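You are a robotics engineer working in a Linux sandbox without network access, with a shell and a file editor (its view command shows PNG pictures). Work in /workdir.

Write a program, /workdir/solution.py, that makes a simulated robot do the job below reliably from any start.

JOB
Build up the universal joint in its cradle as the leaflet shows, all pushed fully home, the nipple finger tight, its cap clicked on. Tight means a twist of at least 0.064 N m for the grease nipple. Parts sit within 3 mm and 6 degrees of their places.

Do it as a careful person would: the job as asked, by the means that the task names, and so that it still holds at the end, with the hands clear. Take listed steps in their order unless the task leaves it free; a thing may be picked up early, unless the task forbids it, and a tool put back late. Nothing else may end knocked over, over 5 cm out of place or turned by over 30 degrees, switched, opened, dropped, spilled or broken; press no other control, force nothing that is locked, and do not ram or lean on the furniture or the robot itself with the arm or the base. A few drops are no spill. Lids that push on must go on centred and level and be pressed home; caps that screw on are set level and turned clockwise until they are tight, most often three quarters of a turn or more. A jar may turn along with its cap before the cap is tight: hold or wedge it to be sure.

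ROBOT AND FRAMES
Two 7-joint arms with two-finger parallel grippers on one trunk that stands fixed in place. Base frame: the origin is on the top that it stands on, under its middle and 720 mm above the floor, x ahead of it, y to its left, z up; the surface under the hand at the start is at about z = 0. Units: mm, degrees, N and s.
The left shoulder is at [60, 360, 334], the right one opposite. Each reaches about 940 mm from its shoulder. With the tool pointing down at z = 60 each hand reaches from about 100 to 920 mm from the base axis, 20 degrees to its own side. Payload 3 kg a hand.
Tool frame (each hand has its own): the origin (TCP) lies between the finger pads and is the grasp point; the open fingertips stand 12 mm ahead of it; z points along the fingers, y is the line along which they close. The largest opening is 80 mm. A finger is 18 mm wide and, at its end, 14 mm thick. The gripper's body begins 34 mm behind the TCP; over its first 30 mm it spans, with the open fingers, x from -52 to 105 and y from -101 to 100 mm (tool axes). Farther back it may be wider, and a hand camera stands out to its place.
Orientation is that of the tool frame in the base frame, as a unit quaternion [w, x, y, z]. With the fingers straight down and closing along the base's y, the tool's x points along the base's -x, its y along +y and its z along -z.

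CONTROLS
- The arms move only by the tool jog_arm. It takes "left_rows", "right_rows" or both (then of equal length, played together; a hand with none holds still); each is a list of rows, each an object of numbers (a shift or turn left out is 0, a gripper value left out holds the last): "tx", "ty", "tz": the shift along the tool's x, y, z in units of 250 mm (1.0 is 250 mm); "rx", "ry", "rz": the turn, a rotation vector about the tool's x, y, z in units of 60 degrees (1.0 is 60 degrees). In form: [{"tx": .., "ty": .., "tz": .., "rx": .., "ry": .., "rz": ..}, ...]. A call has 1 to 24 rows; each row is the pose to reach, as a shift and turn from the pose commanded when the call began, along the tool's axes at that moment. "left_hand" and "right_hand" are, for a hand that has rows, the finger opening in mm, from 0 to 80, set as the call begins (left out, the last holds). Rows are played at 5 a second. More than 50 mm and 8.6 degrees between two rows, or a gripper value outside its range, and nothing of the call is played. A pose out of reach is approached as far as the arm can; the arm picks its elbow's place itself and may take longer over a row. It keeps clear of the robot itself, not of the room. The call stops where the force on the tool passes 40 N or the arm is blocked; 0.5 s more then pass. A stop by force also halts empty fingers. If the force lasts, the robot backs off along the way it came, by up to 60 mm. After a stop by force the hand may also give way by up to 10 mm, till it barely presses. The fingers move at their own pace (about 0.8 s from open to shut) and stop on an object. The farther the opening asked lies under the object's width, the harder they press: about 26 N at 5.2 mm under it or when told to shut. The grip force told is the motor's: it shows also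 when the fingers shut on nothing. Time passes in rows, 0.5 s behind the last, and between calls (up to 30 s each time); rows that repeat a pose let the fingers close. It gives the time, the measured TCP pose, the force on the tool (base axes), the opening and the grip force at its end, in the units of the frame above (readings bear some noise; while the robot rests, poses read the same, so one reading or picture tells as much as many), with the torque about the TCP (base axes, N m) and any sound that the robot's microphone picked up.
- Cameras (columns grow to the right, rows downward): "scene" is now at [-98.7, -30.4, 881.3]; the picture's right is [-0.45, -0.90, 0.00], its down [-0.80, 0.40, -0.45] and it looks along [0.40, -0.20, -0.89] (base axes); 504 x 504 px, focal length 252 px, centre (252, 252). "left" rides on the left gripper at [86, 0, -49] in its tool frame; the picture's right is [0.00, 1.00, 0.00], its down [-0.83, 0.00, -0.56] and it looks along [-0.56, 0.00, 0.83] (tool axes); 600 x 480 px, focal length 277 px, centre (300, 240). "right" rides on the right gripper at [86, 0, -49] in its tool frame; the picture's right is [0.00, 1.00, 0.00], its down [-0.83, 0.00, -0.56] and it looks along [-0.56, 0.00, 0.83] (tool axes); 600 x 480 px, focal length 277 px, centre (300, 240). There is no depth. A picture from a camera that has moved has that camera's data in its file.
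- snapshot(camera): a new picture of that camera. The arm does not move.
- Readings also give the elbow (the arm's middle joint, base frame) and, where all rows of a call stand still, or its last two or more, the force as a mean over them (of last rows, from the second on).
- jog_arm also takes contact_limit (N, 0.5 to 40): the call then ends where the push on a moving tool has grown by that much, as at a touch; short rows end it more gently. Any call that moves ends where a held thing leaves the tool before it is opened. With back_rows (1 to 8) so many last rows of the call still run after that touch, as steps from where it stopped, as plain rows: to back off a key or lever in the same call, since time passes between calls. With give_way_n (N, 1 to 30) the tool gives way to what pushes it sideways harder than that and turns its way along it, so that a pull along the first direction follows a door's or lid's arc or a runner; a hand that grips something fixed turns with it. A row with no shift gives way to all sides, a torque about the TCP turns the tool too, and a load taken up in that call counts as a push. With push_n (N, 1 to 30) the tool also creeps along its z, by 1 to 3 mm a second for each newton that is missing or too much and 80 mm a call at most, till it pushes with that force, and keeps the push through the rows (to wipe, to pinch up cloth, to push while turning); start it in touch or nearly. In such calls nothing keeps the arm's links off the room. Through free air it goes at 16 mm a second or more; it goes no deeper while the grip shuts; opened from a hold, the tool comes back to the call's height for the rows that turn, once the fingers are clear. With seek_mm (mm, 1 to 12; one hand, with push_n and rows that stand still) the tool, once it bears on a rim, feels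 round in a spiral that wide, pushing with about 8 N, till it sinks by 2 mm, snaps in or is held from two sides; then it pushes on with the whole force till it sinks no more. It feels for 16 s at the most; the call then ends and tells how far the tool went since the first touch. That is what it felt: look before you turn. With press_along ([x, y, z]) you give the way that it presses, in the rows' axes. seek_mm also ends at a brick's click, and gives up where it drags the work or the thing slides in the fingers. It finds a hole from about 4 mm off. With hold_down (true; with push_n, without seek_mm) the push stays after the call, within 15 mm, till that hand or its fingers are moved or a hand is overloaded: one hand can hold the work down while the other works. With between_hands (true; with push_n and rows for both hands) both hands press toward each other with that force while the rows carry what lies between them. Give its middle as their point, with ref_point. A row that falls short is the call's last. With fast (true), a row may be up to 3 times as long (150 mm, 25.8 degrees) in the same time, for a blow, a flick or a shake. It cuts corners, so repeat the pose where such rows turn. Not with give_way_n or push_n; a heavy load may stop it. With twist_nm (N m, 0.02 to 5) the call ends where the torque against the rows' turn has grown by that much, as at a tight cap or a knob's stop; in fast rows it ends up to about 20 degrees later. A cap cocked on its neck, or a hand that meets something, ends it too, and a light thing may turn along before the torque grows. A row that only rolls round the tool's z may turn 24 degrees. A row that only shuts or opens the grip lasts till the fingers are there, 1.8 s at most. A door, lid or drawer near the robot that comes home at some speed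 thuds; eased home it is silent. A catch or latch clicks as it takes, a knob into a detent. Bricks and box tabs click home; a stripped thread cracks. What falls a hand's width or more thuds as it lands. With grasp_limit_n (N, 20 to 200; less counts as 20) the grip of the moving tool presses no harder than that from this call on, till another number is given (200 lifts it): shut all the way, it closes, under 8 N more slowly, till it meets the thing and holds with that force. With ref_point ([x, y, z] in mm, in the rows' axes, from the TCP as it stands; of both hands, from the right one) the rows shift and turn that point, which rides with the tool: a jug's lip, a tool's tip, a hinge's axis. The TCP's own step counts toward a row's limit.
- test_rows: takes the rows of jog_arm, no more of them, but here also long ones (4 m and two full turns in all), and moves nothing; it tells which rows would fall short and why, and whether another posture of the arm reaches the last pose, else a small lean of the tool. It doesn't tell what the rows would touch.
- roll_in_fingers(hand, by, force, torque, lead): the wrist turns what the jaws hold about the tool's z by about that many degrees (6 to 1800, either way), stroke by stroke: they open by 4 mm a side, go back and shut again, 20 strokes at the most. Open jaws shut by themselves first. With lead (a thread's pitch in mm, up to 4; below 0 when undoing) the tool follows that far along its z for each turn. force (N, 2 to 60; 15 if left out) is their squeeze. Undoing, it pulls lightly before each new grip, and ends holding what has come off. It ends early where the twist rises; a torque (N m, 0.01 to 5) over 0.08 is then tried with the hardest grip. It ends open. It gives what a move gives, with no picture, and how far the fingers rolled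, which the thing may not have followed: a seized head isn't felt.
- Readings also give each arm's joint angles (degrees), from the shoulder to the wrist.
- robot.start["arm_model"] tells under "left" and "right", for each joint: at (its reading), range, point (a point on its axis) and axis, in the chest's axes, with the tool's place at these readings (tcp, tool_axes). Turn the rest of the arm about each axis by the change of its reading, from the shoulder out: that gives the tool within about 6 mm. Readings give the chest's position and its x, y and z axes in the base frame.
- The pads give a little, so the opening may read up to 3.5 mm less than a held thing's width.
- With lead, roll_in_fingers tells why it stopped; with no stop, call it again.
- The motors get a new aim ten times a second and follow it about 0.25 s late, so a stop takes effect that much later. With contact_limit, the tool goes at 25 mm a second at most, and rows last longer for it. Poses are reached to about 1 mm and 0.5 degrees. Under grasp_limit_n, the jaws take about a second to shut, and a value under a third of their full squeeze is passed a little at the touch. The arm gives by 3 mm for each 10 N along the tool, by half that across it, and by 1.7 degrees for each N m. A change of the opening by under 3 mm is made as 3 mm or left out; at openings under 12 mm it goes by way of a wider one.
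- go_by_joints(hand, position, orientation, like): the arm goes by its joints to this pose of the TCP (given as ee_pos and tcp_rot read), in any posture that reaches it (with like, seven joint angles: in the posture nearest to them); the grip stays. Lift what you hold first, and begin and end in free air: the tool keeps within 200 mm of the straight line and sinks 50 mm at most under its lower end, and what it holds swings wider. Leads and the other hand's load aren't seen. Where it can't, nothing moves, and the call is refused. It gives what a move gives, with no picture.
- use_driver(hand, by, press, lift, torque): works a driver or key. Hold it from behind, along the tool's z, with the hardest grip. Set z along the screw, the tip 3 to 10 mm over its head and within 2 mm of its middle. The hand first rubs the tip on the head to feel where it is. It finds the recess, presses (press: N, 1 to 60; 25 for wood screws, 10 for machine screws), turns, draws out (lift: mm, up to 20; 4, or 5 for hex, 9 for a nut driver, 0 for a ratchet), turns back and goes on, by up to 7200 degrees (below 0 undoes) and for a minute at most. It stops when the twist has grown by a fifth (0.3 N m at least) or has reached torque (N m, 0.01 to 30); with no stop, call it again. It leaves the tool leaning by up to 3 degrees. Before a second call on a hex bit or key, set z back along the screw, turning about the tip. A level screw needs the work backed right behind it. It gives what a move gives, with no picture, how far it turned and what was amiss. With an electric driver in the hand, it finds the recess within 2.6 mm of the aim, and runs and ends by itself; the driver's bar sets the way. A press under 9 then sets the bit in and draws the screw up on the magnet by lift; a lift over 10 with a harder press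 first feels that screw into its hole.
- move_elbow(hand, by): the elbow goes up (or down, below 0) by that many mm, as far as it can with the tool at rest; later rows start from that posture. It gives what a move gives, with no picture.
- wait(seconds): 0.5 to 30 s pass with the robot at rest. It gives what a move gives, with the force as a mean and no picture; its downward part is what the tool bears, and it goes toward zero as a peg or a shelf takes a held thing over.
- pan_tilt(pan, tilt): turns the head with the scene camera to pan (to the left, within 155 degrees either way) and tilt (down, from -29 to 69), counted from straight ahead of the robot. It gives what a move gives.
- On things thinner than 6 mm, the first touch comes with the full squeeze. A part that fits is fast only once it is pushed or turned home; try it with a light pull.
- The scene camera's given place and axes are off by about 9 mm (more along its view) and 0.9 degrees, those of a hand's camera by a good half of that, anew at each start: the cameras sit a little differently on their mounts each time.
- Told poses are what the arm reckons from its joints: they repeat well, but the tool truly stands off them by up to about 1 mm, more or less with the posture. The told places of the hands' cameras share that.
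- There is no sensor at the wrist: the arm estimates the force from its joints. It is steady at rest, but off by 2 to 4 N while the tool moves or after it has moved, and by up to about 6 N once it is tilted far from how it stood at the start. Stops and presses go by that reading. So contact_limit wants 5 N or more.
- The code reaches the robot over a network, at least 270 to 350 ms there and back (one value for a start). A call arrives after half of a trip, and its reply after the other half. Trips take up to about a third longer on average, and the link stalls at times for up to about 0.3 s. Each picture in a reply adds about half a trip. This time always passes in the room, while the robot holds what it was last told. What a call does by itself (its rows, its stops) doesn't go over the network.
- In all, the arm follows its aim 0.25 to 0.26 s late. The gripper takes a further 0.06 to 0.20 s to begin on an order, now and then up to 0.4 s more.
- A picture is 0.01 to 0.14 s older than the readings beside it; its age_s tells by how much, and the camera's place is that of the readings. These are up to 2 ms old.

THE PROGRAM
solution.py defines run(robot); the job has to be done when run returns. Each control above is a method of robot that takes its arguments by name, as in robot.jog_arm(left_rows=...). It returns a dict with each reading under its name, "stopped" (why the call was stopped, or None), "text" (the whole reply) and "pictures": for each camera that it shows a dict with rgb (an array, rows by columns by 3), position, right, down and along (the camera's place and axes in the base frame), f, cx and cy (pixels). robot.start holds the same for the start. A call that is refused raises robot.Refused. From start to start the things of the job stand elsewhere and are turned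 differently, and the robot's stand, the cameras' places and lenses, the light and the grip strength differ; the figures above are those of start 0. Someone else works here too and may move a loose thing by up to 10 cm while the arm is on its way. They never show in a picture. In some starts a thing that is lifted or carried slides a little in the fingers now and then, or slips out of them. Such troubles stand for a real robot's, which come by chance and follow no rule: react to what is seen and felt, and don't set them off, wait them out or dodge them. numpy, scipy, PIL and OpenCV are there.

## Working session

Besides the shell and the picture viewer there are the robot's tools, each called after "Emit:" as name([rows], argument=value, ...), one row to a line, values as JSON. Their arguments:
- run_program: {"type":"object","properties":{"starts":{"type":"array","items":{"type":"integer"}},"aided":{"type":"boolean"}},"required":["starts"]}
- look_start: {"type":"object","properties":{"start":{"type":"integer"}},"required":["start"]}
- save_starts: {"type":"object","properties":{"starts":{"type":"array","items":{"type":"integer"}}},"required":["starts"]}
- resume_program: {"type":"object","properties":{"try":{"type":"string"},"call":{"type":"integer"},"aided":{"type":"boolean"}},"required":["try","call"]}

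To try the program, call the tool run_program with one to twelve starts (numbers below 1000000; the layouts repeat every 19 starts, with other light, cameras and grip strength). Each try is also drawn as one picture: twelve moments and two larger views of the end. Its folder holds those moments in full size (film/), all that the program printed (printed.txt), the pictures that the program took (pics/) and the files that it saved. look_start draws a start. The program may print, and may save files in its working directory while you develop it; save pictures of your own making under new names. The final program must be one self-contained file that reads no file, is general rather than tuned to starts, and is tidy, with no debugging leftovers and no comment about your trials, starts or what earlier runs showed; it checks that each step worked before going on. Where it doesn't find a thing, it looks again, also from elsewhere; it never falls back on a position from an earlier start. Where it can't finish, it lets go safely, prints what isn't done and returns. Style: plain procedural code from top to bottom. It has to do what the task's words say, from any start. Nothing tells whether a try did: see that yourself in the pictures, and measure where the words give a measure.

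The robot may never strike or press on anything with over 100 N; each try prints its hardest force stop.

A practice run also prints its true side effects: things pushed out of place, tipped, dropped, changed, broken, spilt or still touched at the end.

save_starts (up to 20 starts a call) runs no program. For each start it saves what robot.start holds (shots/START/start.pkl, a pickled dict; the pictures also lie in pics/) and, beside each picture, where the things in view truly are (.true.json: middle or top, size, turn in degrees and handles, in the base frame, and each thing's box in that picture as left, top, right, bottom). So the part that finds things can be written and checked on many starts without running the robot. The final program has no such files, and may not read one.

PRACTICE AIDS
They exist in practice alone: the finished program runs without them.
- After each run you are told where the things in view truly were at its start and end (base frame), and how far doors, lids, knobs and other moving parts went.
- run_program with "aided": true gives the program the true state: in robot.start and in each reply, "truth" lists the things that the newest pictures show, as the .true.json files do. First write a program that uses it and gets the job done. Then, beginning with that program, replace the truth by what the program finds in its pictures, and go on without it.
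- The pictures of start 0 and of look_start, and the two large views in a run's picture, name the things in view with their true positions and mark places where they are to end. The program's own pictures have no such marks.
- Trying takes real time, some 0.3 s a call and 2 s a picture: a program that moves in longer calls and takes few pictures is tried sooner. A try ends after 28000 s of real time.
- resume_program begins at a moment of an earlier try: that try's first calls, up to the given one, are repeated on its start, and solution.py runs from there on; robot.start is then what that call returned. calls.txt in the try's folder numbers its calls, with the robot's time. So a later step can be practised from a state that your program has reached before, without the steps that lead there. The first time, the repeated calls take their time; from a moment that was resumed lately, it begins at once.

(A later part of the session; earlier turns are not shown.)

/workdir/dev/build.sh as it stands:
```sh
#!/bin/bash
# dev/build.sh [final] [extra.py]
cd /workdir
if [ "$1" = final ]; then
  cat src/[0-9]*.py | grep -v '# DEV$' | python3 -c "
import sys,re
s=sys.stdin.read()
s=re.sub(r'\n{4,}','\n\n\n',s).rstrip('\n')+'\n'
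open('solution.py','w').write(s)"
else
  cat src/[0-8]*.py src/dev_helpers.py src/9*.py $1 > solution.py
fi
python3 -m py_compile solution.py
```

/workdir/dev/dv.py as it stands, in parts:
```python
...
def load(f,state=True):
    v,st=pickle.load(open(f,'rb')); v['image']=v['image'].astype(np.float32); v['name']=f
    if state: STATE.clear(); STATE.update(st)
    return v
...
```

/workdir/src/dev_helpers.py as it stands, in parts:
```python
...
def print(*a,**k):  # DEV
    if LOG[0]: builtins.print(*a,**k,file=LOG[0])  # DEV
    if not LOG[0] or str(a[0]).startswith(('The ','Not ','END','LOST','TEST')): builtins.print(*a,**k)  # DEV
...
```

```bash
cd /workdir; cat src/60_finding.py src/65_measuring.py src/67_searching.py src/dev_helpers.py; cat dev/x_drop.py dev/x_rand.py
```

```text
# ---------------------------------------------------------------- finding the kit

def spot_kit(view):
    """A rough pose of the kit, from the blue foot of its cradle and its row of red seals; None if they do not show."""
    spots = grid((500, 800, 0), 6) + [550, 0, BOARD_THICKNESS - BOARD_TOP]
    foot = spots[:, None] + Z * (BOARD_TOP + 6)
    blue = tint(view, "blue", foot + circle(28, 8)).mean(axis=1) - tint(view, "blue", foot + circle(58, 8)).mean(axis=1)
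    best = np.argsort(-blue)[:300]
    turns = about(Z, np.arange(0, 360, 1.5))
    seals = np.array(HOLDERS["seal"]) + Z * 7
    row = np.vstack([seals, (seals[1:] + seals[:-1]) / 2])
    red = tint(view, "red", spots[best, None, None] + row @ turns.transpose(0, 2, 1))
    stripes = np.sort(red[..., :4])[..., 1:].mean(axis=-1) - red[..., 4:].mean(axis=-1)
    score = stripes + np.minimum(blue[best, None], 0.12) * 2
    spot, yaw = np.unravel_index(score.argmax(), score.shape)
    print('spot_kit', spots[best[spot]], yaw * 1.5, blue[best[spot]], stripes[spot, yaw])  # DEV
    if blue[best[spot]] > 0.05 and stripes[spot, yaw] > 0.12:
        return spots[best[spot]], turns[yaw]
    return None


def look_from_above(robot, hands, targets, openings=itertools.repeat(None)):
    """Pictures of (point, distance) targets, all taken with the tool turned the same, handy way."""
    options = []
    for hand, yaw, pitch, lean in itertools.product(hands, range(0, 360, 30), (10, 34, 52), (-25, 0, 25)):
        axes = about(Z, yaw) @ DOWN @ about(X, lean) @ about(Y, pitch)
        eye, sight = compose((np.zeros(3), axes), STATE["mount"][hand])
        stroke = [(point - sight @ [0, -0.08 * distance, distance] - eye, axes) for point, distance in targets]
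        bonus = angle_between(axes[:, 2], -Z) / 150 - angle_between(sight[:, 2], -Z) / 120
        options += [(merit + bonus, *rest) for merit, *rest in ranked(hand, [stroke[:1] + stroke], [80])]
    hand, stroke = begin_best(robot, options)
    views = []
    for pose, opening in zip(stroke[1:] if hand else [], openings):
        if pose is not stroke[0] or opening is not None:
            move(robot, hand, (pose, 25), (pose, 25), (pose, 25), opening=opening)
        views.append(take_view(robot, hand))
    return views


def fit_mount(views, cross_views, reaches):
    """Corrects where a camera sits on its hand, from its pictures of the fingers and of the cross."""
    hand, cross = views[0]["camera"], STATE["cross"]
    shift, axes = compose(inverse(NOMINAL_MOUNT), STATE["mount"][hand])
    change = np.r_[shift, turn_vector(axes), np.zeros(6)]
    spread = np.array([6, 6, 6, 0.4, 0.4, 0.4, 9, 9, 5, 0.1, 0.1, 5])

    def adopt(trial):
        STATE["mount"][hand], STATE["cross"] = nudged(NOMINAL_MOUNT, trial[:6]), nudged(cross, trial[6:])

    for reach in reaches:
        fingers = [(view, finger_outline(view)[0], find_edges(view, *finger_outline(view), reach)) for view in views]
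        crosses = []
        for view in cross_views:
            view.pop("clear", None)
            points, tangents = outline(view, moved(CROSS_TUBES, STATE["cross"]), cross_cover())
            crosses.append((view, place(inverse(STATE["cross"]), points), find_edges(view, points, tangents, reach)))

        def residuals(trial):
            adopt(trial)
            errors = [misfit(view, points, edges) for view, points, edges in fingers]
            errors += [misfit(view, place(STATE["cross"], local), edges) for view, local, edges in crosses]
            return np.r_[softened(np.concatenate(errors), reach / 4), trial / spread]

        change = least_squares(residuals, change, max_nfev=8).x
        adopt(change)
    print('   mount', hand, change.round(2))  # DEV


def search_cross(view, span):
    """Looks for the cross up to this far from where it was thought to be."""
    turned = [spun(STATE["cross"], yaw) for yaw in sorted(range(-span // 4, span // 4 + 1, 3), key=abs)]
    STATE["cross"] = search_pose([view], cross_model() + CRADLE_TUBES, turned, grid((span, span, 0), 3), blur=2.0)[0]


def calibrate(robot, hand):
    """Measures the camera's place on the hand, and the pose of the cross. Gives an overview, or None if it fails."""
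    centre, own_side = STATE["cross"][0], -Y @ MIRROR[hand]
    targets = [(centre + own_side * 70, 350), (centre, 250), (centre + X * 45, 200), (centre - own_side * 35, 185)]
    views = look_from_above(robot, [hand], targets, (80, 55, 20, 70))
    if not views:
        return None
    STATE["mount"][hand] = NOMINAL_MOUNT
    shifts, scores = grid((15, 15, 15), 1.5), 0
    for view in views:
        points, tangents = finger_outline(view)
        scores = scores + edge_scores(view, points - (shifts @ view["tool"][1].T)[:, None], tangents, 1.5)
    STATE["mount"][hand] = shifted(NOMINAL_MOUNT, shifts[scores.argmax()])
    fit_mount(views, [], (5, 3))
    search_cross(views[1], 60)
    fit_mount(views, views, (6, 4, 2.5, 1.5))
    # Each arm is a little off in its own way, so the kit is put halfway between what the two have measured.
    STATE["kit"] = (STATE["cross"][0] + (STATE["cross"][0] if hand == "right" else centre)) / 2, STATE["cross"][1]
    supports = [support(view, moved(CROSS_TUBES, STATE["cross"]), cross_cover()) for view in views]
    print('   calibrated', hand, STATE["cross"][0].round(2), turn_vector(STATE["cross"][1]).round(2), np.round(supports, 2))  # DEV
    return views[0] if min(supports) > 0.4 else None


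def find_kit(robot):
    """Finds the kit with the head's camera and measures it with those of both hands. Gives their overviews."""
    for pan in (None, 0, -35, 35, -15):
        if pan is None:
            view = view_of("scene", robot.start["pictures"]["scene"])
        else:
            STATE["readings"] = robot.pan_tilt(pan=pan, tilt=60)
            view = take_view(robot, "scene")
        STATE["kit"] = STATE["cross"] = spot_kit(view)
        if STATE["kit"] is not None:
            overviews = list(itertools.takewhile(bool, (calibrate(robot, hand) for hand in HANDS[::-1])))
            if len(overviews) == len(HANDS):
                return overviews
    return []



# ---------------------------------------------------------------- measuring close up

def measure_cross(view):
    """Corrects the pose of the cross, and of the kit with it. Tells whether the cross was seen."""
    tubes, cover, before = cross_model(), cross_cover(), STATE["cross"]
    level = np.r_[before[0][:2], STATE["kit"][0][2]], about(Z, turn_vector(before[1])[2])
    pose = search_pose([view], tubes, [level], grid((5, 5, 1), 1), cover)[0]
    pose = fit_pose([view], tubes, pose, np.array([3, 3, 0.5, 0.1, 0.1, 2]), cover, (4, 2.5, 2, 1.5))
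    share = support(view, moved(tubes, pose), cover)
    print(f'   cross v{view.get("n")}', pose[0].round(2), turn_vector(pose[1]).round(2), round(share, 2))  # DEV
    shown(view, moved(tubes, pose), cover)  # DEV
    if share > 0.4:
        STATE["kit"], STATE["cross"] = shifted(STATE["kit"], (pose[0] - before[0]) * [1, 1, 0]), pose
    return share > 0.4


def measure_kit(views):
    """Corrects how the board is turned, from the parts that wait in their holders."""
    waiting = moved(tubes_of(parts_on("kit")), inverse(STATE["kit"]))
    turned = [spun(STATE["kit"], yaw) for yaw in sorted(np.arange(-6, 6.1, 0.5), key=abs)]
    pose = search_pose(views[:1], waiting + CRADLE_TUBES, turned, grid((2, 2, 0), 1), reluctance=0.002)[0]
    STATE["kit"] = fit_pose(views, waiting + CRADLE_TUBES, pose, np.array([1, 1, 0.01, 0.01, 0.01, 0.5]), (), (2.5, 1.5))
    print('   kit', STATE["kit"][0].round(2), turn_vector(STATE["kit"][1]).round(2), [round(support(view, moved(waiting, STATE["kit"])), 2) for view in views if waiting])  # DEV
    shown(views[0], moved(waiting + CRADLE_TUBES, STATE["kit"]))  # DEV


def measure_resting(view, part):
    """Corrects the pose of a part that waits to be picked up. Tells whether it was seen."""
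    tubes, before = PART_TUBES[part["kind"]], pose_of(part)
    cover = tubes_of(others(parts_on("kit"), [part])) + holder_tubes()
    pose = search_pose([view], tubes, [before], grid((10, 10, 0), 0.8), cover, reluctance=0.01, kind=part["kind"])[0]
    model = moved(tubes, (np.zeros(3), pose[1]))
    centre, axes = fit_pose([view], model, (pose[0], np.eye(3)), np.array([2, 2, 0.3, 1, 1, 2]), cover, (2.5, 1.5))
    pose = centre, axes @ pose[1]
    print(f'   resting v{view.get("n")}', part["kind"], pose[0].round(2), (pose[0] - before[0]).round(2), pose[1][:, 2].round(2), end='')  # DEV
    seen = is_seen(view, part["kind"], pose, cover, 0.4)
    if seen:
        note_pose(part, "kit", pose)
    return seen


def holder_tubes():
    stands = [(np.array(centre) - Z * 12, Z, 7, 14, 0) for centre in HOLDERS["nipple"]]
    return moved(stands, STATE["kit"])


def measure_held_ring(view, part):
    """A held ring is seen edge-on. Its far end stands out; its near end is only used once it is known to have slid."""
    centre, axes = part["pose"]
    model = moved(PART_TUBES[part["kind"]][:1], (np.zeros(3), axes))
    expected = compose(view["tool"], (centre, np.eye(3)))
    near_end = moved([((12, 0, -6), Y, 9, 13, 0)], view["tool"])
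    shifts, shares = grid((8, 0, 9), 0.5), []
    for likely in (length(shifts) == 0, abs(shifts[:, 0]) < 1.2 + 0.35 * shifts[:, 2], length(shifts) < 9):
        pose = search_pose([view], model, [expected], shifts[likely] @ view["tool"][1].T, reluctance=0.01)[0]
        pose = fit_pose([view], model, pose, np.array([0.5, 0.01, 0.5, 0.01, 0.01, 0.01]), near_end, (2.5, 1.5))
        end = outline(view, moved(model, pose), near_end)[0]
        inside, outside = (tint(view, "warm", end + (pose[0] - end) * by) for by in (0.05, -0.05))
        shares.append(support(view, moved(model, pose), near_end))
        print(f'   held v{view.get("n")}', part["kind"], likely.sum(), compose(inverse(expected), pose)[0].round(2), round(shares[-1], 2), np.round([inside.mean(), outside.mean()], 2))  # DEV
        if shares[-1] > 0.6 and np.median(inside - outside) > 0.04:
            shown(view, moved(model, pose))  # DEV
            part["pose"] = place(inverse(view["tool"]), pose[0]), axes
            return True
    return shares[0] > 0.35


def measure_held(view, part, cover=()):
    """Corrects the pose of a part in the fingers, where it may have slid or swung. Tells whether it was seen."""
    if is_pinch(inverse(part["pose"])):
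        return measure_held_ring(view, part)
    centre, axes = part["pose"]
    model = moved(PART_TUBES[part["kind"]], (np.zeros(3), axes))
    expected = compose(view["tool"], (centre, np.eye(3)))
    tilted = [(expected[0], expected[1] @ about(Y, tilt)) for tilt in sorted(range(-20, 21, 5), key=abs)]
    pose = search_pose([view], model, tilted, grid((8, 0, 8), 0.7) @ view["tool"][1].T, cover, reluctance=0.02)[0]
    slid = length(pose[0] - expected[0]) > 2.5 or length(turn_vector(pose[1] @ expected[1].T)) > 6
    spread = np.array([1.5, 0.2, 1.5 if slid else 0.5, 0.5, 3 if slid else 1, 0.5])
    pose = fit_pose([view], model, pose, spread, cover, (2.5, 1.5), pose if slid else expected)
    share = support(view, moved(model, pose), cover)
    print(f'   held v{view.get("n")}', part["kind"], compose(inverse(expected), pose)[0].round(2), turn_vector(expected[1].T @ pose[1]).round(1), 'SLID' if slid else '', round(share, 2))  # DEV
    shown(view, moved(model, pose), cover)  # DEV
    if share > 0.35:
        part["pose"] = compose(inverse(view["tool"]), (pose[0], pose[1] @ axes))
    return share > 0.35


def seat(axis, distance):
    """The pose of a part that sits this far out along an axis of the cross."""
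    return compose(STATE["cross"], (axis * distance, upright(axis)))


def distance_out(pose, axis):
    return place(inverse(STATE["cross"]), pose[0]) @ axis


def measure_seated(view, part, low, high):
    """Corrects how far out on its seat a part sits, between these bounds. Tells whether it was seen there."""
    tubes, axis = PART_TUBES[part["kind"]], part["seat"]
    cover = moved(CROSS_TUBES + CROSS_BODY, STATE["cross"]) + tubes_of(others(parts_on("cross"), [part]))
    middle = seat(axis, (low + high) / 2)
    pose = search_pose([view], tubes, [middle], grid((0, 0, (high - low) / 2), 0.5) @ middle[1].T, cover, kind=part["kind"])[0]
    pose = fit_pose([view], tubes, pose, np.array([0.2, 0.2, 2, 1, 1, 0.1]), cover, (2.5, 1.5))
    print(f'   seated v{view.get("n")}', part["kind"], axis, round(distance_out(pose, axis), 2), 'tilt', round(angle_between(pose[1][:, 2], middle[1][:, 2]), 1), end='')  # DEV
    seen = is_seen(view, part["kind"], pose, cover, 0.15 if part["kind"] in COLOUR else 0.62)
    if seen:
        note_pose(part, "cross", seat(axis, distance_out(pose, axis)))
    return seen


# ---------------------------------------------------------------- searching for loose parts

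# The angles from the upright at which the axis of a loose part may stand; rings may lean on something.
PITCHES = {"dust ring": range(0, 91, 15), "seal": range(0, 91, 15),
           "cup": (0, 90, 180), "nipple": (0, 75, 90, 105), "cap": (0, 90, 180)}


def known_tubes():
    return moved(CROSS_TUBES + CROSS_BODY, STATE["cross"]) + tubes_of(parts_on("kit", "cross"))


def without_known(view, tubes):
    """A copy of a view from which these tubes are wiped out."""
    known = np.zeros(view["image"].shape[:2], np.uint8)
    for centre, axis, half, radius, _ in tubes:
        rim = centre + circle(radius + 1, 12) @ upright(axis).T
        fill_hull(known, view, np.vstack([rim + axis * (half + 1), rim - axis * (half + 1)]), 1)
    image = cv2.inpaint(view["image"].astype(np.uint8), known, 3, cv2.INPAINT_TELEA)
    return {**{key: view[key] for key in ("camera", "tool", "focal", "middle", "opening")}, "image": np.float32(image)}


def spot(view, kind, margin):
    """Where a picture may show a loose part, on the board or within a margin of it, as (score, pose)."""
    bare = without_known(view, known_tubes())
    tiles = on_ground(place(STATE["kit"], grid((360, 480, 0), 30) + X * 20))
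    tiles = tiles[(off_board(tiles) <= margin) & ~over_cross(tiles) & in_sight(bare, project(bare, tiles))]
    if kind in COLOUR and len(tiles):
        tints = np.sort(tint(bare, COLOUR[kind], tiles[:, None] + grid((15, 15, 0), 2.5) + Z * 8))
        tiles = tiles[np.argsort(np.maximum(np.median(tints, axis=1), np.median(tints)) - tints[:, -8])[:10]]
    pitches, found = [pitch for pitch in PITCHES[kind] if pitch % 30 == 0], []
    for tile in tiles:
        poses = resting_poses(kind, tile, pitches, 20)
        pose, score = search_pose([bare], PART_TUBES[kind], poses, grid((18, 18, 0), 2), kind=kind)
        found.append((score + (colour_contrast(bare, kind, pose)[0] - 0.6 if kind in COLOUR else 0), pose))
    spot.last = sorted(found, key=lambda spotted: -spotted[0])  # DEV
    return found


def measure_loose(views, kind, guess):
    """The pose of a loose part that close pictures show near a point, or None."""
    tubes, cover = PART_TUBES[kind], [] if over_cross(guess) else known_tubes()
    bare = [without_known(view, cover) for view in views]
    poses = resting_poses(kind, on_ground(guess), PITCHES[kind], 15)
    pose = search_pose(bare, tubes, poses, grid((16, 16, 4), 2) + Z * 4, blur=1.5, kind=kind)[0]
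    pose = fit_pose(views, tubes, pose, np.array([3, 3, 3, 8, 8, 0.01]), cover, (4, 2.5, 2, 1.5))
    rests = resting_poses(kind, on_ground(pose[0]), (0, 90, 180), 1)
    rest = min(rests, key=lambda rest: angle_between(rest[1][:, 2], pose[1][:, 2]))
    print('   loose', kind, pose[0].round(1), pose[1][:, 2].round(2))  # DEV
    if angle_between(rest[1][:, 2], pose[1][:, 2]) < 5 and abs(rest[0][2] - pose[0][2]) < 2.5:
        pose = rest
    if all([is_seen(view, kind, pose, cover, 0.4 if kind in COLOUR else 0.55) for view in views]):
        return pose[0], upright(pose[1][:, 2])
    return None


def find_cross_again(robot, hands):
    """Looks for the cross from higher up, in case the kit has been moved. Gives the picture, or None."""
    before = STATE["cross"]
    for view in look_from_above(robot, hands, [(before[0], 300)]):
        search_cross(view, 120)
        STATE["cross"] = fit_pose([view], cross_model(), STATE["cross"], np.array([5, 5, 0.3, 0.1, 0.1, 4]), cross_cover())
        if support(view, moved(cross_model(), STATE["cross"]), cross_cover()) > 0.4:
            STATE["kit"] = compose(STATE["cross"], compose(inverse(before), STATE["kit"]))
            measure_kit([view])
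            return view
        STATE["cross"] = before
    return None


def examine(robot, part, guess):
    """Looks closely, from two sides, at something that may be a lost part. Tells whether it is."""
    if over_cross(guess) and part["kind"] in ("cup", "cap"):
        return False  # They do not stay up there, and the hub and the nipple look much like them.
    outward = unit((guess - STATE["cross"][0]) * [1, 1, 0] + X)
    targets = [(guess + outward * 35 + np.cross(Z, outward) * side, 200) for side in (-55, 55)]
    views = look_from_above(robot, HANDS, targets, (80, 80))
    pose = views and measure_loose(views, part["kind"], guess)
    if pose:
        note_pose(part, "kit", pose)
    print('   examined', guess.round(), [view['n'] for view in views], bool(pose), near(robot.snapshot(camera=views[0]['camera']), guess, 40) if views and 'truth' in robot.start else '')  # DEV
    return bool(pose)


def search_part(robot, part):
    """Looks for a lost part: on its seat, where it was last known, on the board and round it."""
    find_cross_again(robot, HANDS)
    kind, examined = part["kind"], []
    for view in look_from_above(robot, HANDS, [(STATE["cross"][0], 190)], [80]) if part["seat"] is not None else []:
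        if measure_cross(view) and measure_seated(view, part, HOME[kind] - 1.5, ENGAGED[kind] + 5):
            return True
    if examine(robot, part, on_ground(pose_of(part)[0]) + Z * 10):
        return True
    board = [part["pose"][0][:2], (20, 0), (20, 170), (20, -170)]
    surroundings = itertools.product((-130, 170), (-200, 0, 200))
    for lookouts, margin in ((board, 20), (surroundings, 190)):
        spotted = [(0.5, seat(Z, CROSS_TOP))]
        for x, y in lookouts:
            for view in look_from_above(robot, HANDS, [(place(STATE["kit"], (x, y, BOARD_TOP)), 290)], [80]):
                spotted += spot(view, kind, margin)
                print(f'   spotted v{view["n"]}', [(round(float(score), 2), pose[0].round().tolist()) for score, pose in spotted[:0] + spot.last[:4]])  # DEV
        most = len(examined) + 6
        for score, (guess, _) in sorted(spotted, key=lambda found: -found[0]):
            if score > 0.1 and len(examined) < most and all(length(guess - earlier) > 20 for earlier in examined):
                examined.append(guess)
                if examine(robot, part, guess):
                    return True
    return False

import pickle, time, builtins  # DEV
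LOG=[None]  # DEV
def to_log():  # DEV
    LOG[0]=open('log.txt','a',buffering=1)  # DEV
def print(*a,**k):  # DEV
    if LOG[0]: builtins.print(*a,**k,file=LOG[0])  # DEV
    if not LOG[0] or str(a[0]).startswith(('The ','Not ','END','LOST','TEST')): builtins.print(*a,**k)  # DEV
STD=('stopped','text','t','chest position','chest axes','head pan, tilt','truth','pictures','taken','stops so far')  # DEV
VERBOSE=[1]  # DEV
def debug(tag,hand,r,aim=None,joints=None):  # DEV
    ex={k:v for k,v in r.items() if k not in STD and not k.startswith('left_') and not k.startswith('right_') and 'joints allow' not in k and not k.startswith('stopped in')}  # DEV
    e='' if aim is None else (tool_pose(hand)[0]-aim[0]).round(1).tolist()+[round(float(length(turn_vector(tool_pose(hand)[1]@aim[1].T))),1)]  # DEV
    if VERBOSE[0] or ex or r['stopped']:  # DEV
        print('  ',tag,hand[0],r['t'],r[hand+'_ee_pos'],'e',e,'F',r[hand+'_wrist_force'],'op',r[hand+'_opening'],r[hand+'_grip_force'],'J',[round(v) for v in r[hand+'_joint angles']],'' if joints is None else int(abs(np.array(r[hand+'_joint angles'])-joints).max()),ex or '',(r['stopped'] or '')[:70])  # DEV
def snap(robot,h,name):  # DEV
    r=robot.snapshot(camera=h)  # DEV
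    pickle.dump((r['pictures'][h],{k:v for k,v in STATE['readings'].items() if k!='pictures'},r.get('truth')),open(name+'.pkl','wb'))  # DEV
    return r  # DEV
def near(r,p,d=30):  # DEV
    return [(t['name'],t['centre'],t['yaw'],t['tilt']) for t in r.get('truth') or [] if np.linalg.norm(np.array(t['centre'])-p)<d]  # DEV
KEPT=[0]  # DEV
def keep(view):  # DEV
    KEPT[0]+=1; view['n']=KEPT[0]  # DEV
    v={k:x for k,x in view.items()}; v['image']=np.clip(view['image']+.5,0,255).astype(np.uint8)  # DEV
    st={k:x for k,x in STATE.items() if k!='readings'}; st['readings']={k:x for k,x in STATE['readings'].items() if k not in ('pictures','truth')}  # DEV
    pickle.dump((v,st),open(f'v{KEPT[0]:03d}.pkl','wb'))  # DEV
def shown(view,tubes,cover=()):  # DEV
    P=outline(view,tubes,cover)[0]  # DEV
    if 'n' in view and len(P):  # DEV
        with open('marks.pkl','ab') as f: pickle.dump((view['n'],project(view,P)),f)  # DEV
CALLS=[0]  # DEV
class Counted:  # DEV
    def __init__(s,r): s.r=r; s.start=r.start; s.Refused=r.Refused  # DEV
    def __getattr__(s,n):  # DEV
        def f(**k):  # DEV
            CALLS[0]+=1; return getattr(s.r,n)(**k)  # DEV
        return f  # DEV
def dev_filter(due): return due  # DEV
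def dev_skip(robot, part):  # DEV
    print('LOST', part["kind"], part["goal"], STATE["readings"]["t"])  # DEV
    for t in robot.snapshot(camera='scene').get('truth') or []:  # DEV
        if part["kind"].split()[-1] in t['name']: print('      ', t['name'], t['centre'], t.get('yaw'), t.get('tilt'))  # DEV
    part.update(home=True, on=None)  # DEV
    return True  # DEV
ROUNDS=[20, 4000]  # DEV

def drop(robot, part, x, y, height, roll=0, pitch=0, yaw=None):
    """takes the part and lets it fall, its middle this high over the board, tool rolled/pitched"""
    pick_up(robot, part)
    hand = part["on"]
    if hand not in HANDS: print('TEST no pick'); return
    centre = place(STATE["kit"], (x, y, BOARD_TOP + height))
    strokes = []
    for a in range(0, 360, 30) if yaw is None else [yaw]:
        R = about(Z, a) @ DOWN @ about(X, roll) @ about(Y, pitch)
        end = (centre - R @ part["pose"][0], R); strokes.append([shifted(end, Z * 40), end])
    stroke = begin_best(robot, ranked(hand, strokes, [45], [part]))[1]
    if stroke and part["on"] == hand: move(robot, hand, (stroke[1], 8))
    if part["on"] == hand:
        note_lost(part)
        set_fingers(robot, hand, 60); withdraw(robot, hand)
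    robot.wait(seconds=2)
    print('TEST dropped', part["kind"], centre.round(), [(t['centre'], t.get('yaw'), t.get('tilt')) for t in robot.snapshot(camera='scene').get('truth') or [] if part["kind"].split()[-1] in t['name'] and t['centre'][2] < 60 and not any(length(np.array(t['centre'])-pose_of(p)[0])<6 for p in parts_on('kit') if p["kind"]==part["kind"])])

def prepare(robot):
    take_stock(robot.start)
    overviews = find_kit(robot); measure_kit(overviews)
    score, (centre, _) = max((found for view in overviews for found in spot(view, "cap", 70)), key=lambda found: found[0])
    note_pose(STATE["parts"][-1], "kit", (centre, np.eye(3)))
    make_room(robot)

def trial(robot, k, goal, *a, **kw):
    part = STATE["parts"][k]; part["goal"] = goal; t = STATE["readings"]["t"]
    if a: drop(robot, part, *a, **kw)
    ok = install(robot, part)
    print('TEST', part["kind"], ok and part["on"], round(STATE["readings"]["t"] - t))

def maybe_drop(robot, hand, where):
    held = parts_on(hand)
    if held and held[0].get("drop") == where:
        part = held[0]; part["drop"] = None; at = pose_of(part)[0]
        robot.jog_arm(**{hand + "_rows": [{}] * 6, hand + "_hand": 60.0})
        set_fingers(robot, hand, 0)
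        known = [pose_of(p)[0] for p in parts_on("kit", "cross")]
        found = [(np.subtract(t['centre'], STATE["kit"][0]).round().tolist(), t.get('yaw'), t.get('tilt')) for t in robot.snapshot(camera='scene').get('truth') or []
                 if part["kind"].split()[-1] in t['name'] and all(length(np.array(t['centre']) - k) > 8 for k in known)]
        print('TEST drop', part["kind"], where, (at - STATE["kit"][0]).round(), '->', found)
        return True

plain_travel, plain_slide_on = travel, slide_on
def travel(robot, hand, joints):
    if maybe_drop(robot, hand, "lift"): return False
    if any(p.get("drop") == "mid" for p in parts_on(hand)):
        route = [reading(hand, "joint angles")] + (find_route(hand, reading(hand, "joint angles"), joints, 0) or [joints])
        k = RNG[0].integers(len(route) - 1)
        for q in route[1:k + 1] + [route[k] + (route[k + 1] - route[k]) * RNG[0].uniform(0.3, 0.9)]: go_by_joints(robot, hand, q)
        if maybe_drop(robot, hand, "mid"): return False
    ok = plain_travel(robot, hand, joints)
    return not maybe_drop(robot, hand, "pre") and ok

def slide_on(robot, part):
    if not maybe_drop(robot, part["on"], "seat"): plain_slide_on(robot, part)

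RNG = [None]
def random_drops(robot, kinds, count=2):
    RNG[0] = np.random.default_rng(int(np.asarray(robot.start["pictures"]["scene"]["rgb"]).sum()))
    take_stock(robot.start)
    overviews = find_kit(robot); measure_kit(overviews)
    score, (centre, _) = max((found for view in overviews for found in spot(view, "cap", 70)), key=lambda found: found[0])
    note_pose(STATE["parts"][-1], "kit", (centre, np.eye(3)))
    make_room(robot)
    chosen = sorted(RNG[0].permutation(4)[:count])
    for kind in kinds:
        parts = [part for part in STATE["parts"] if part["kind"] == kind]
        pairs = list(zip(share_out(parts), JOURNALS)) if len(parts) > 1 else [(parts[0], Z)]
        for part, axis in [pairs[k] for k in chosen] if len(parts) > 1 else pairs:
            part["goal"] = axis; part["drop"] = RNG[0].choice(["lift", "mid", "mid", "pre", "seat"]); t = STATE["readings"]["t"]
            ok = install(robot, part)
            print('TEST', kind, axis, ok and part["on"], round(STATE["readings"]["t"] - t), 'calls', CALLS[0])
            for p in parts_on(*HANDS): put_back(robot, p)
            if kind == "nipple" and not (ok and part["on"]): return
```

```bash
cd /workdir; dev/build.sh final; wc -l solution.py; grep -n "DEV\|debug(" solution.py | head; python3 -m pyflakes solution.py 2>&1 | head; awk 'length>120' solution.py | wc -l; cat dev/t_cover.py dev/t_map.py; cat dev/mock.py | head -120
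```

```text
1747 solution.py
python3.13: No module named pyflakes
5
# t_cover.py kind n seed : random stray poses -> is there a plan?
exec(open('/workdir/dev/dv.py').read())
kind=sys.argv[1]; n=int(sys.argv[2]); rng=np.random.default_rng(int(sys.argv[3]))
load('/workdir/runs/026_start19/v025.pkl'); LOG[0]=open('/dev/null','w')
for h in HANDS: STATE['readings'][h+'_joint angles']=PARKED[h].tolist()
LAY=[(0,0),(50,0),(0,-50),(50,-50),(36,-72),(50,-100),(36,-122)]
K=list(HOME); res=[]
for it in range(n):
    dx,dy=LAY[rng.integers(7)]
    STATE['kit']=STATE['cross']=(np.array([280.+dx,-186.2+dy,94.2]),np.eye(3)); STATE['parts']=list_parts()
    j=rng.integers(4)
    for k in K[:K.index(kind)+1]:
        ps=[p for p in STATE['parts'] if p['kind']==k]
        order=rng.permutation(len(ps))
        for i,(o,ax) in enumerate(zip(order,JOURNALS if len(ps)>1 else [Z])):
            p=ps[o]; p['goal']=ax
            if k==kind and (i==j or len(ps)==1): part=p; break
            p['seat']=ax; p['home']=True; note_pose(p,'cross',seat(ax,HOME[k]))
    pitch=float(sys.argv[4]) if len(sys.argv)>4 else {'dust ring':0,'seal':0,'cup':rng.choice([0,90,180]),'nipple':rng.choice([80,100]),'cap':rng.choice([0,90,180])}[kind]
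    while True:
        xy=rng.uniform([-150,-260],[200,260])
        poses=resting_poses(kind,on_ground(place(STATE['kit'],[*xy,0])),[pitch],5); pose=poses[rng.integers(len(poses))]
        balls=(place(pose,circle(max(RADIUS[kind]-HALF[kind],0),8))[None],np.full(8,min(HALF[kind],RADIUS[kind])))
        ob=off_board(pose[0])
        if cylinder_gap(balls,obstacles([part]))[0]>0 and (ob==0 or ob>RADIUS[kind]): break
    note_pose(part,'kit',pose); t=time.time()
    axis,options=plan_carry(part)
    how='NONE' if not options else 'goal' if axis is part['goal'] else 'down' if axis is None else 'relay'
    res.append(how)
    builtins.print(kind,(dx,dy),xy.round(),'pitch',pitch,'ax',pose[1][:,2].round(1),'goal',part['goal'],how,len(options),round(best_merit(options),2),'t',round(time.time()-t,1),flush=True)
builtins.print({h:res.count(h) for h in set(res)})
# t_map.py dx dy : where can a flat ring be picked at all
exec(open('/workdir/dev/dv.py').read())
dx,dy=map(float,sys.argv[1:3]); kind=sys.argv[3] if len(sys.argv)>3 else 'dust ring'; pitch=float(sys.argv[4]) if len(sys.argv)>4 else 0
load('/workdir/runs/026_start19/v025.pkl'); LOG[0]=open('/dev/null','w')
for h in HANDS: STATE['readings'][h+'_joint angles']=PARKED[h].tolist()
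STATE['kit']=STATE['cross']=(np.array([280.+dx,-186.2+dy,94.2]),np.eye(3)); STATE['parts']=list_parts()
part=[p for p in STATE['parts'] if p['kind']==kind][0]
for x in range(200,-170,-20):
    row=''
    for y in range(260,-261,-20):
        pose=resting_poses(kind,on_ground(place(STATE['kit'],[x,y,0])),[pitch],90)[0]
        balls=(place(pose,circle(max(RADIUS[kind]-HALF[kind],0),8))[None],np.full(8,min(HALF[kind],RADIUS[kind]))); ob=off_board(pose[0])
        if not(cylinder_gap(balls,obstacles([part]))[0]>0 and (ob==0 or ob>RADIUS[kind])): row+='# '; continue
        note_pose(part,'kit',pose); things=obstacles([part]); c='G'
        for grip in stray_grips(part):
            for s in pick_strokes(kind,pose,grip):
                if grasp_gap(s,openings(kind,grip)[::2],things)>0:
                    c='R'
                    if any(ranked(h,[s],openings(kind,grip)[::2],[part]) for h in HANDS): c='.'; break
            if c=='.': break
        row+=c+' '
    builtins.print(f'{x:5d}',row,flush=True)
# mock.py dx dy [capx capy] : runs the planning with a kinematic stand-in and no pictures
import sys,pickle,glob,time,os
for f in sorted(glob.glob('/workdir/src/[0-8]*.py'))+['/workdir/src/dev_helpers.py','/workdir/src/90_run.py']: exec(compile(open(f).read(),f,'exec'))
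np.set_printoptions(precision=2,suppress=True,linewidth=200)
A=[float(a) for a in sys.argv[1:] if a!='v']; VERBOSE[0]='v' in sys.argv
KIT=(np.array([280.+A[0],-186.2+A[1],94.2]),np.eye(3)); CAP=np.array(A[2:4] or [67,-38.])
class Mock:
    class Refused(Exception): pass
    def __init__(s):
        s.start=pickle.load(open('/workdir/shots/0/start.pkl','rb')); s.t=0; s.cpu=time.process_time(); s.think=0; s.hold=0
        s.q={h:np.array(s.start[h+'_joint angles']) for h in HANDS}; s.op={h:80. for h in HANDS}; s.cmd={}
    def reply(s,dt,**k):
        c=time.process_time()-s.cpu; s.think+=c; s.t+=dt+c
        if parts_on(*HANDS): s.hold+=dt+c
        r={'t':round(s.t,1),'stopped':None,'text':'',**k}
        for h in HANDS:
            p,R=s.cmd.get(h) or tool_at(h,s.q[h]); x,y,z,w=Rotation.from_matrix(R).as_quat()
            r.update({h+'_ee_pos':p.round(1).tolist(),h+'_tcp_rot':[w,x,y,z],h+'_opening':s.op[h],h+'_grip_force':0,h+'_wrist_force':[0,0,0],h+'_joint angles':s.q[h].tolist()})
        s.cpu=time.process_time(); return r
    def go_by_joints(s,hand,position,orientation,like):
        d=abs(np.array(like)-s.q[hand]).max(); s.q[hand]=np.array(like); s.cmd[hand]=None; return s.reply(1.2+d/45)
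    def test_rows(s,**k): s.t+=.35; return {'text':'ok'}
    def jog_arm(s,**k):
        t0=time.process_time()
        h='left' if 'left_rows' in k else 'right'; rows=k[h+'_rows']; assert 1<=len(rows)<=24
        base=s.cmd.get(h) or tool_at(h,s.q[h]); last=base; dt=.9
        for r in rows:
            p=compose(base,(np.array([r['tx'],r['ty'],r['tz']])*250,turn(np.array([r['rx'],r['ry'],r['rz']])*60)))
            d=length(p[0]-last[0]); assert d<=50 and length(turn_vector(p[1]@last[1].T))<=8.6; last=p
            dt+=max(.2,d/25 if 'contact_limit' in k else 0)
        Q=postures(h,last)
        if len(Q): s.q[h]=Q[length(Q-s.q[h]).argmin()]
        else: print('OUT OF REACH',last[0])
        s.cmd[h]=last; o=k.get(h+'_hand'); extra={}
        if o is not None:
            near=[p for p in parts_on('kit','cross') if length(pose_of(p)[0]-last[0])<30 and not p['home']]
            s.op[h]=max(o,WIDTH[near[0]['kind']]-.7) if near else o
        if k.get('contact_limit')==16: extra['heard']='snap'
        s.cpu+=time.process_time()-t0
        return s.reply(dt,**extra)
    def roll_in_fingers(s,hand,**k):
        s.cmd[hand]=shifted(s.cmd[hand],-Z*2.5); return s.reply(90,stopped='torque asked')
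R=Mock()
def take_view(robot,camera): R.t+=.5; PICS[0]+=1; return {'camera':camera}
PICS=[0]
def find_kit(robot):
    STATE['kit']=STATE['cross']=KIT; STATE['level']=94.2
    for hand in HANDS[::-1]:
        centre, own_side = STATE["cross"][0], -Y @ MIRROR[hand]
        targets = [(centre + own_side * 70, 350), (centre, 250), (centre + X * 45, 200), (centre - own_side * 35, 185)]
        assert look_from_above(robot, [hand], targets, (80, 55, 20, 70))
    return [1]
def spot_cap(v):
    p=KIT[0]+np.r_[CAP,BOARD_TOP+7]; p[2]-=15*(off_board(p)>0); return [(1,(p,np.eye(3)))]
def measure_cross(v): return True
def measure_kit(v): pass
def find_cross_again(robot,hands): return look_from_above(robot, hands, [(STATE['cross'][0], 300)])[0]
def measure_resting(v,p): return True
def measure_held(v,p,c=()): return True
def measure_seated(v,p,lo,hi):
    note_pose(p,'cross',seat(p['seat'],max(distance_out(pose_of(p),p['seat']),HOME[p['kind']]))); return True
run(R); print('think',R.think,'hold',R.hold,'pics',PICS[0])
```

Emit:
run_program(starts=[1048,1053], aided=false)

```text
start 1048: the program ran to its end; ended at 1125 s after 462 calls; force stops 0; side effects: none; picture: runs/034_start1048/film.png
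truly, at the start (base frame, mm): 
truly, at the end (base frame, mm): dust ring middle [331.0, -153.0, 94.0], turned -1.0 degrees; rubber seal middle [369.0, -187.0, 94.0], turned -91.0 degrees; needle cup middle [273.0, -185.0, 94.0], turned 89.0 degrees; dust ring middle [329.0, -220.0, 94.0], turned 179.0 degrees; rubber seal middle [331.0, -147.0, 94.0], turned -1.0 degrees; needle cup middle [329.0, -242.0, 94.0], turned 179.0 degrees; dust ring middle [363.0, -187.0, 94.0], turned -91.0 degrees; rubber seal middle [329.0, -225.0, 94.0], turned 179.0 degrees; needle cup middle [386.0, -187.0, 94.0], turned -91.0 degrees; dust ring middle [296.0, -185.0, 94.0], turned 89.0 degrees; rubber seal middle [291.0, -185.0, 94.0], turned -91.0 degrees; needle cup middle [331.0, -130.0, 94.0], turned -1.0 degrees; grease nipple middle [330.0, -186.0, 117.0], turned 60.0 degrees; dust cap middle [181.0, -317.0, 7.0], turned 173.0 degrees; wing nut middle [350.0, 341.0, 157.0], turned -90.0 degrees; copper washer middle [350.0, 341.0, 143.0], turned -90.0 degrees
The seal has slipped out of the fingers.
The seal has slipped out of the fingers.
The seal has slipped out of the fingers.
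The seal has slipped out of the fingers.
Not finished: a cap could not be fitted, and the steps after it are left undone.

start 1053: the program ran to its end; ended at 525 s after 192 calls; force stops 0; side effects: none; picture: runs/034_start1053/film.png
truly, at the start (base frame, mm): 
truly, at the end (base frame, mm): dust ring middle [280.0, -153.0, 94.0], turned 1.0 degrees; rubber seal middle [205.0, 43.0, 33.0], turned -90.0 degrees; needle cup middle [215.0, -335.0, 34.0], turned -90.0 degrees; dust ring middle [286.0, -52.0, 23.0], turned -18.0 degrees; rubber seal middle [263.0, 43.0, 33.0], turned -90.0 degrees; needle cup middle [215.0, -415.0, 34.0], turned -90.0 degrees; dust ring middle [247.0, -187.0, 94.0], turned 91.0 degrees; rubber seal middle [321.0, 43.0, 33.0], turned -90.0 degrees; needle cup middle [300.0, -335.0, 34.0], turned -90.0 degrees; dust ring middle [379.0, -37.0, 33.0], turned -90.0 degrees; rubber seal middle [379.0, 43.0, 33.0], turned -90.0 degrees; needle cup middle [300.0, -415.0, 34.0], turned -90.0 degrees; grease nipple middle [385.0, -336.0, 33.0], turned -90.0 degrees; dust cap middle [354.0, -173.0, 22.0], turned -73.0 degrees; wing nut middle [300.0, 341.0, 157.0], turned -90.0 degrees; copper washer middle [300.0, 341.0, 143.0], turned -90.0 degrees
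The dust ring has slipped out of the fingers.
Not finished: a dust ring could not be fitted, and the steps after it are left undone.
```

View /workdir/runs/034_start1053/film.png

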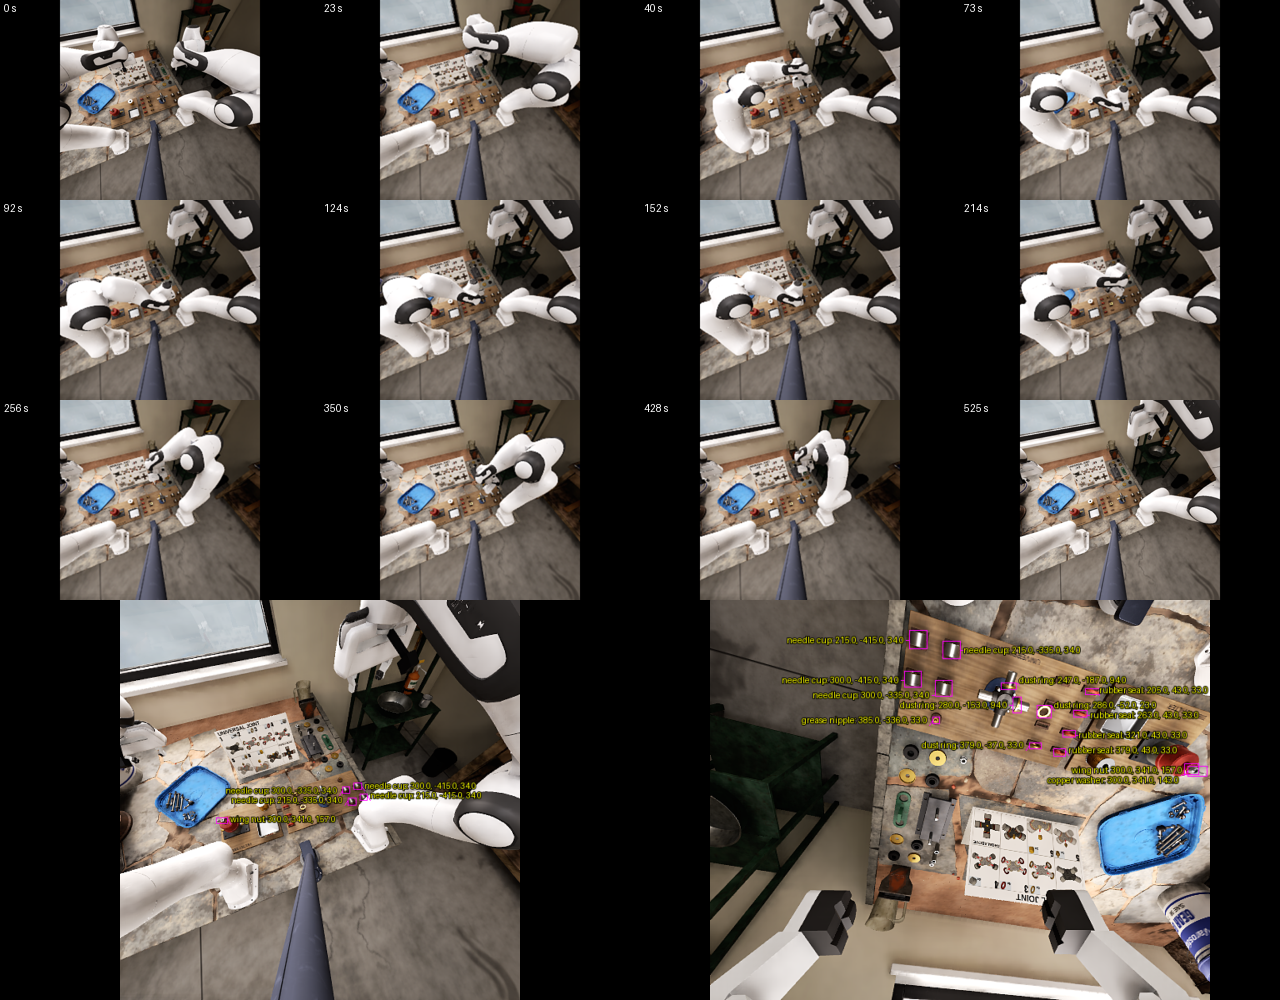

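```bash
cd /workdir; ls runs/034_start1053 runs/034_start1053/pics | head -80; tail -60 runs/034_start1048/calls.txt | cut -c1-150
```

```text
runs/034_start1053:
calls.txt
film
film.png
pics
printed.txt
solution.py

runs/034_start1053/pics:
000_left.json
000_left.png
000_right.json
000_right.png
000_scene.json
000_scene.png
007_right.json
007_right.png
010_right.json
010_right.png
012_right.json
012_right.png
014_right.json
014_right.png
024_left.json
024_left.png
027_left.json
027_left.png
029_left.json
029_left.png
031_left.json
031_left.png
037_left.json
037_left.png
046_left.json
046_left.png
049_left.json
049_left.png
055_left.json
055_left.png
061_left.json
061_left.png
066_left.json
066_left.png
071_left.json
071_left.png
078_left.json
078_left.png
081_left.json
081_left.png
087_left.json
087_left.png
092_left.json
092_left.png
097_left.json
097_left.png
101_left.json
101_left.png
108_left.json
108_left.png
113_left.json
113_left.png
119_left.json
119_left.png
121_left.json
121_left.png
126_left.json
126_left.png
131_left.json
131_left.png
135_left.json
135_left.png
143_right.json
143_right.png
149_right.json
149_right.png
151_right.json
151_right.png
156_right.json
156_right.png
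158_right.json
403 876.5 s go_by_joints
404 878.8 s go_by_joints
405 879.1 s test_rows
406 879.4 s snapshot
407 883.6 s jog_arm
408 885.5 s jog_arm
409 887.6 s jog_arm
410 890.8 s go_by_joints
411 891.1 s test_rows
412 891.6 s snapshot
413 895.9 s jog_arm
414 896.2 s snapshot
415 902.4 s jog_arm
416 905.6 s jog_arm
417 905.9 s snapshot
418 908.9 s go_by_joints
419 910.6 s go_by_joints
420 912.4 s go_by_joints
421 912.7 s test_rows
422 913.0 s snapshot
423 921.7 s go_by_joints
424 922.0 s test_rows
425 922.3 s snapshot
426 926.5 s jog_arm
427 928.1 s jog_arm
428 930.1 s jog_arm
429 931.9 s go_by_joints
430 933.6 s go_by_joints
431 933.9 s test_rows
432 934.2 s snapshot
433 938.6 s jog_arm
434 939.0 s snapshot
435 943.6 s jog_arm
436 946.4 s jog_arm
437 946.8 s snapshot
438 950.4 s go_by_joints
439 950.8 s test_rows
440 951.0 s snapshot
441 956.2 s jog_arm
442 1004.7 s roll_in_fingers
443 1050.6 s roll_in_fingers
444 1052.4 s jog_arm
445 1052.7 s snapshot
446 1056.6 s go_by_joints
447 1059.2 s go_by_joints
448 1059.5 s test_rows
449 1059.8 s snapshot
450 1066.8 s go_by_joints
451 1067.1 s test_rows
452 1067.5 s snapshot
453 1080.2 s go_by_joints
454 1083.2 s go_by_joints
455 1083.5 s test_rows
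456 1085.8 s jog_arm
457 1086.1 s snapshot
458 1088.5 s jog_arm
459 1088.8 s snapshot
460 1120.9 s go_by_joints
461 1123.3 s go_by_joints
462 1125.2 s go_by_joints
```

```bash
cd /workdir; python3 - <<'EOF'
import cv2,glob,json,numpy as np
fs=sorted(glob.glob('runs/034_start1053/pics/*.png'))
fs=[f for f in fs if int(f.split('/')[-1][:3])>=101]
ims=[]
for f in fs:
    j=json.load(open(f[:-4]+'.json')); 
    if not ims: print(j)
    P=np.array([286,-52,23.])-j['position']; z=P@j['along']; u=P@j['right']/z*j['f']+j['cx']; v=P@j['down']/z*j['f']+j['cy']
    im=cv2.imread(f); im=cv2.copyMakeBorder(im,200,200,200,200,0)
    if 0<u<600 and 0<v<480:
        c=im[int(v)+200-55:int(v)+200+55,int(u)+200-55:int(u)+200+55]; c=cv2.resize(c,(240,240),interpolation=cv2.INTER_CUBIC)
        cv2.putText(c,f.split('/')[-1][:3]+' %d'%z,(3,15),0,.5,(0,255,255)); ims.append(c)
while len(ims)%5: ims.append(ims[0]*0)
cv2.imwrite('m1.png',np.vstack([np.hstack(ims[i:i+5]) for i in range(0,len(ims),5)]))
EOF
```

```text
{'position': [262.7, 55.0, 128.5], 'right': [1.0, 0.0021, 0.0013], 'down': [0.0003, -0.6521, 0.7582], 'along': [0.0025, -0.7582, -0.6521], 'f': 277.1, 'cx': 300.0, 'cy': 240.0, 'age_s': 0.028}
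```

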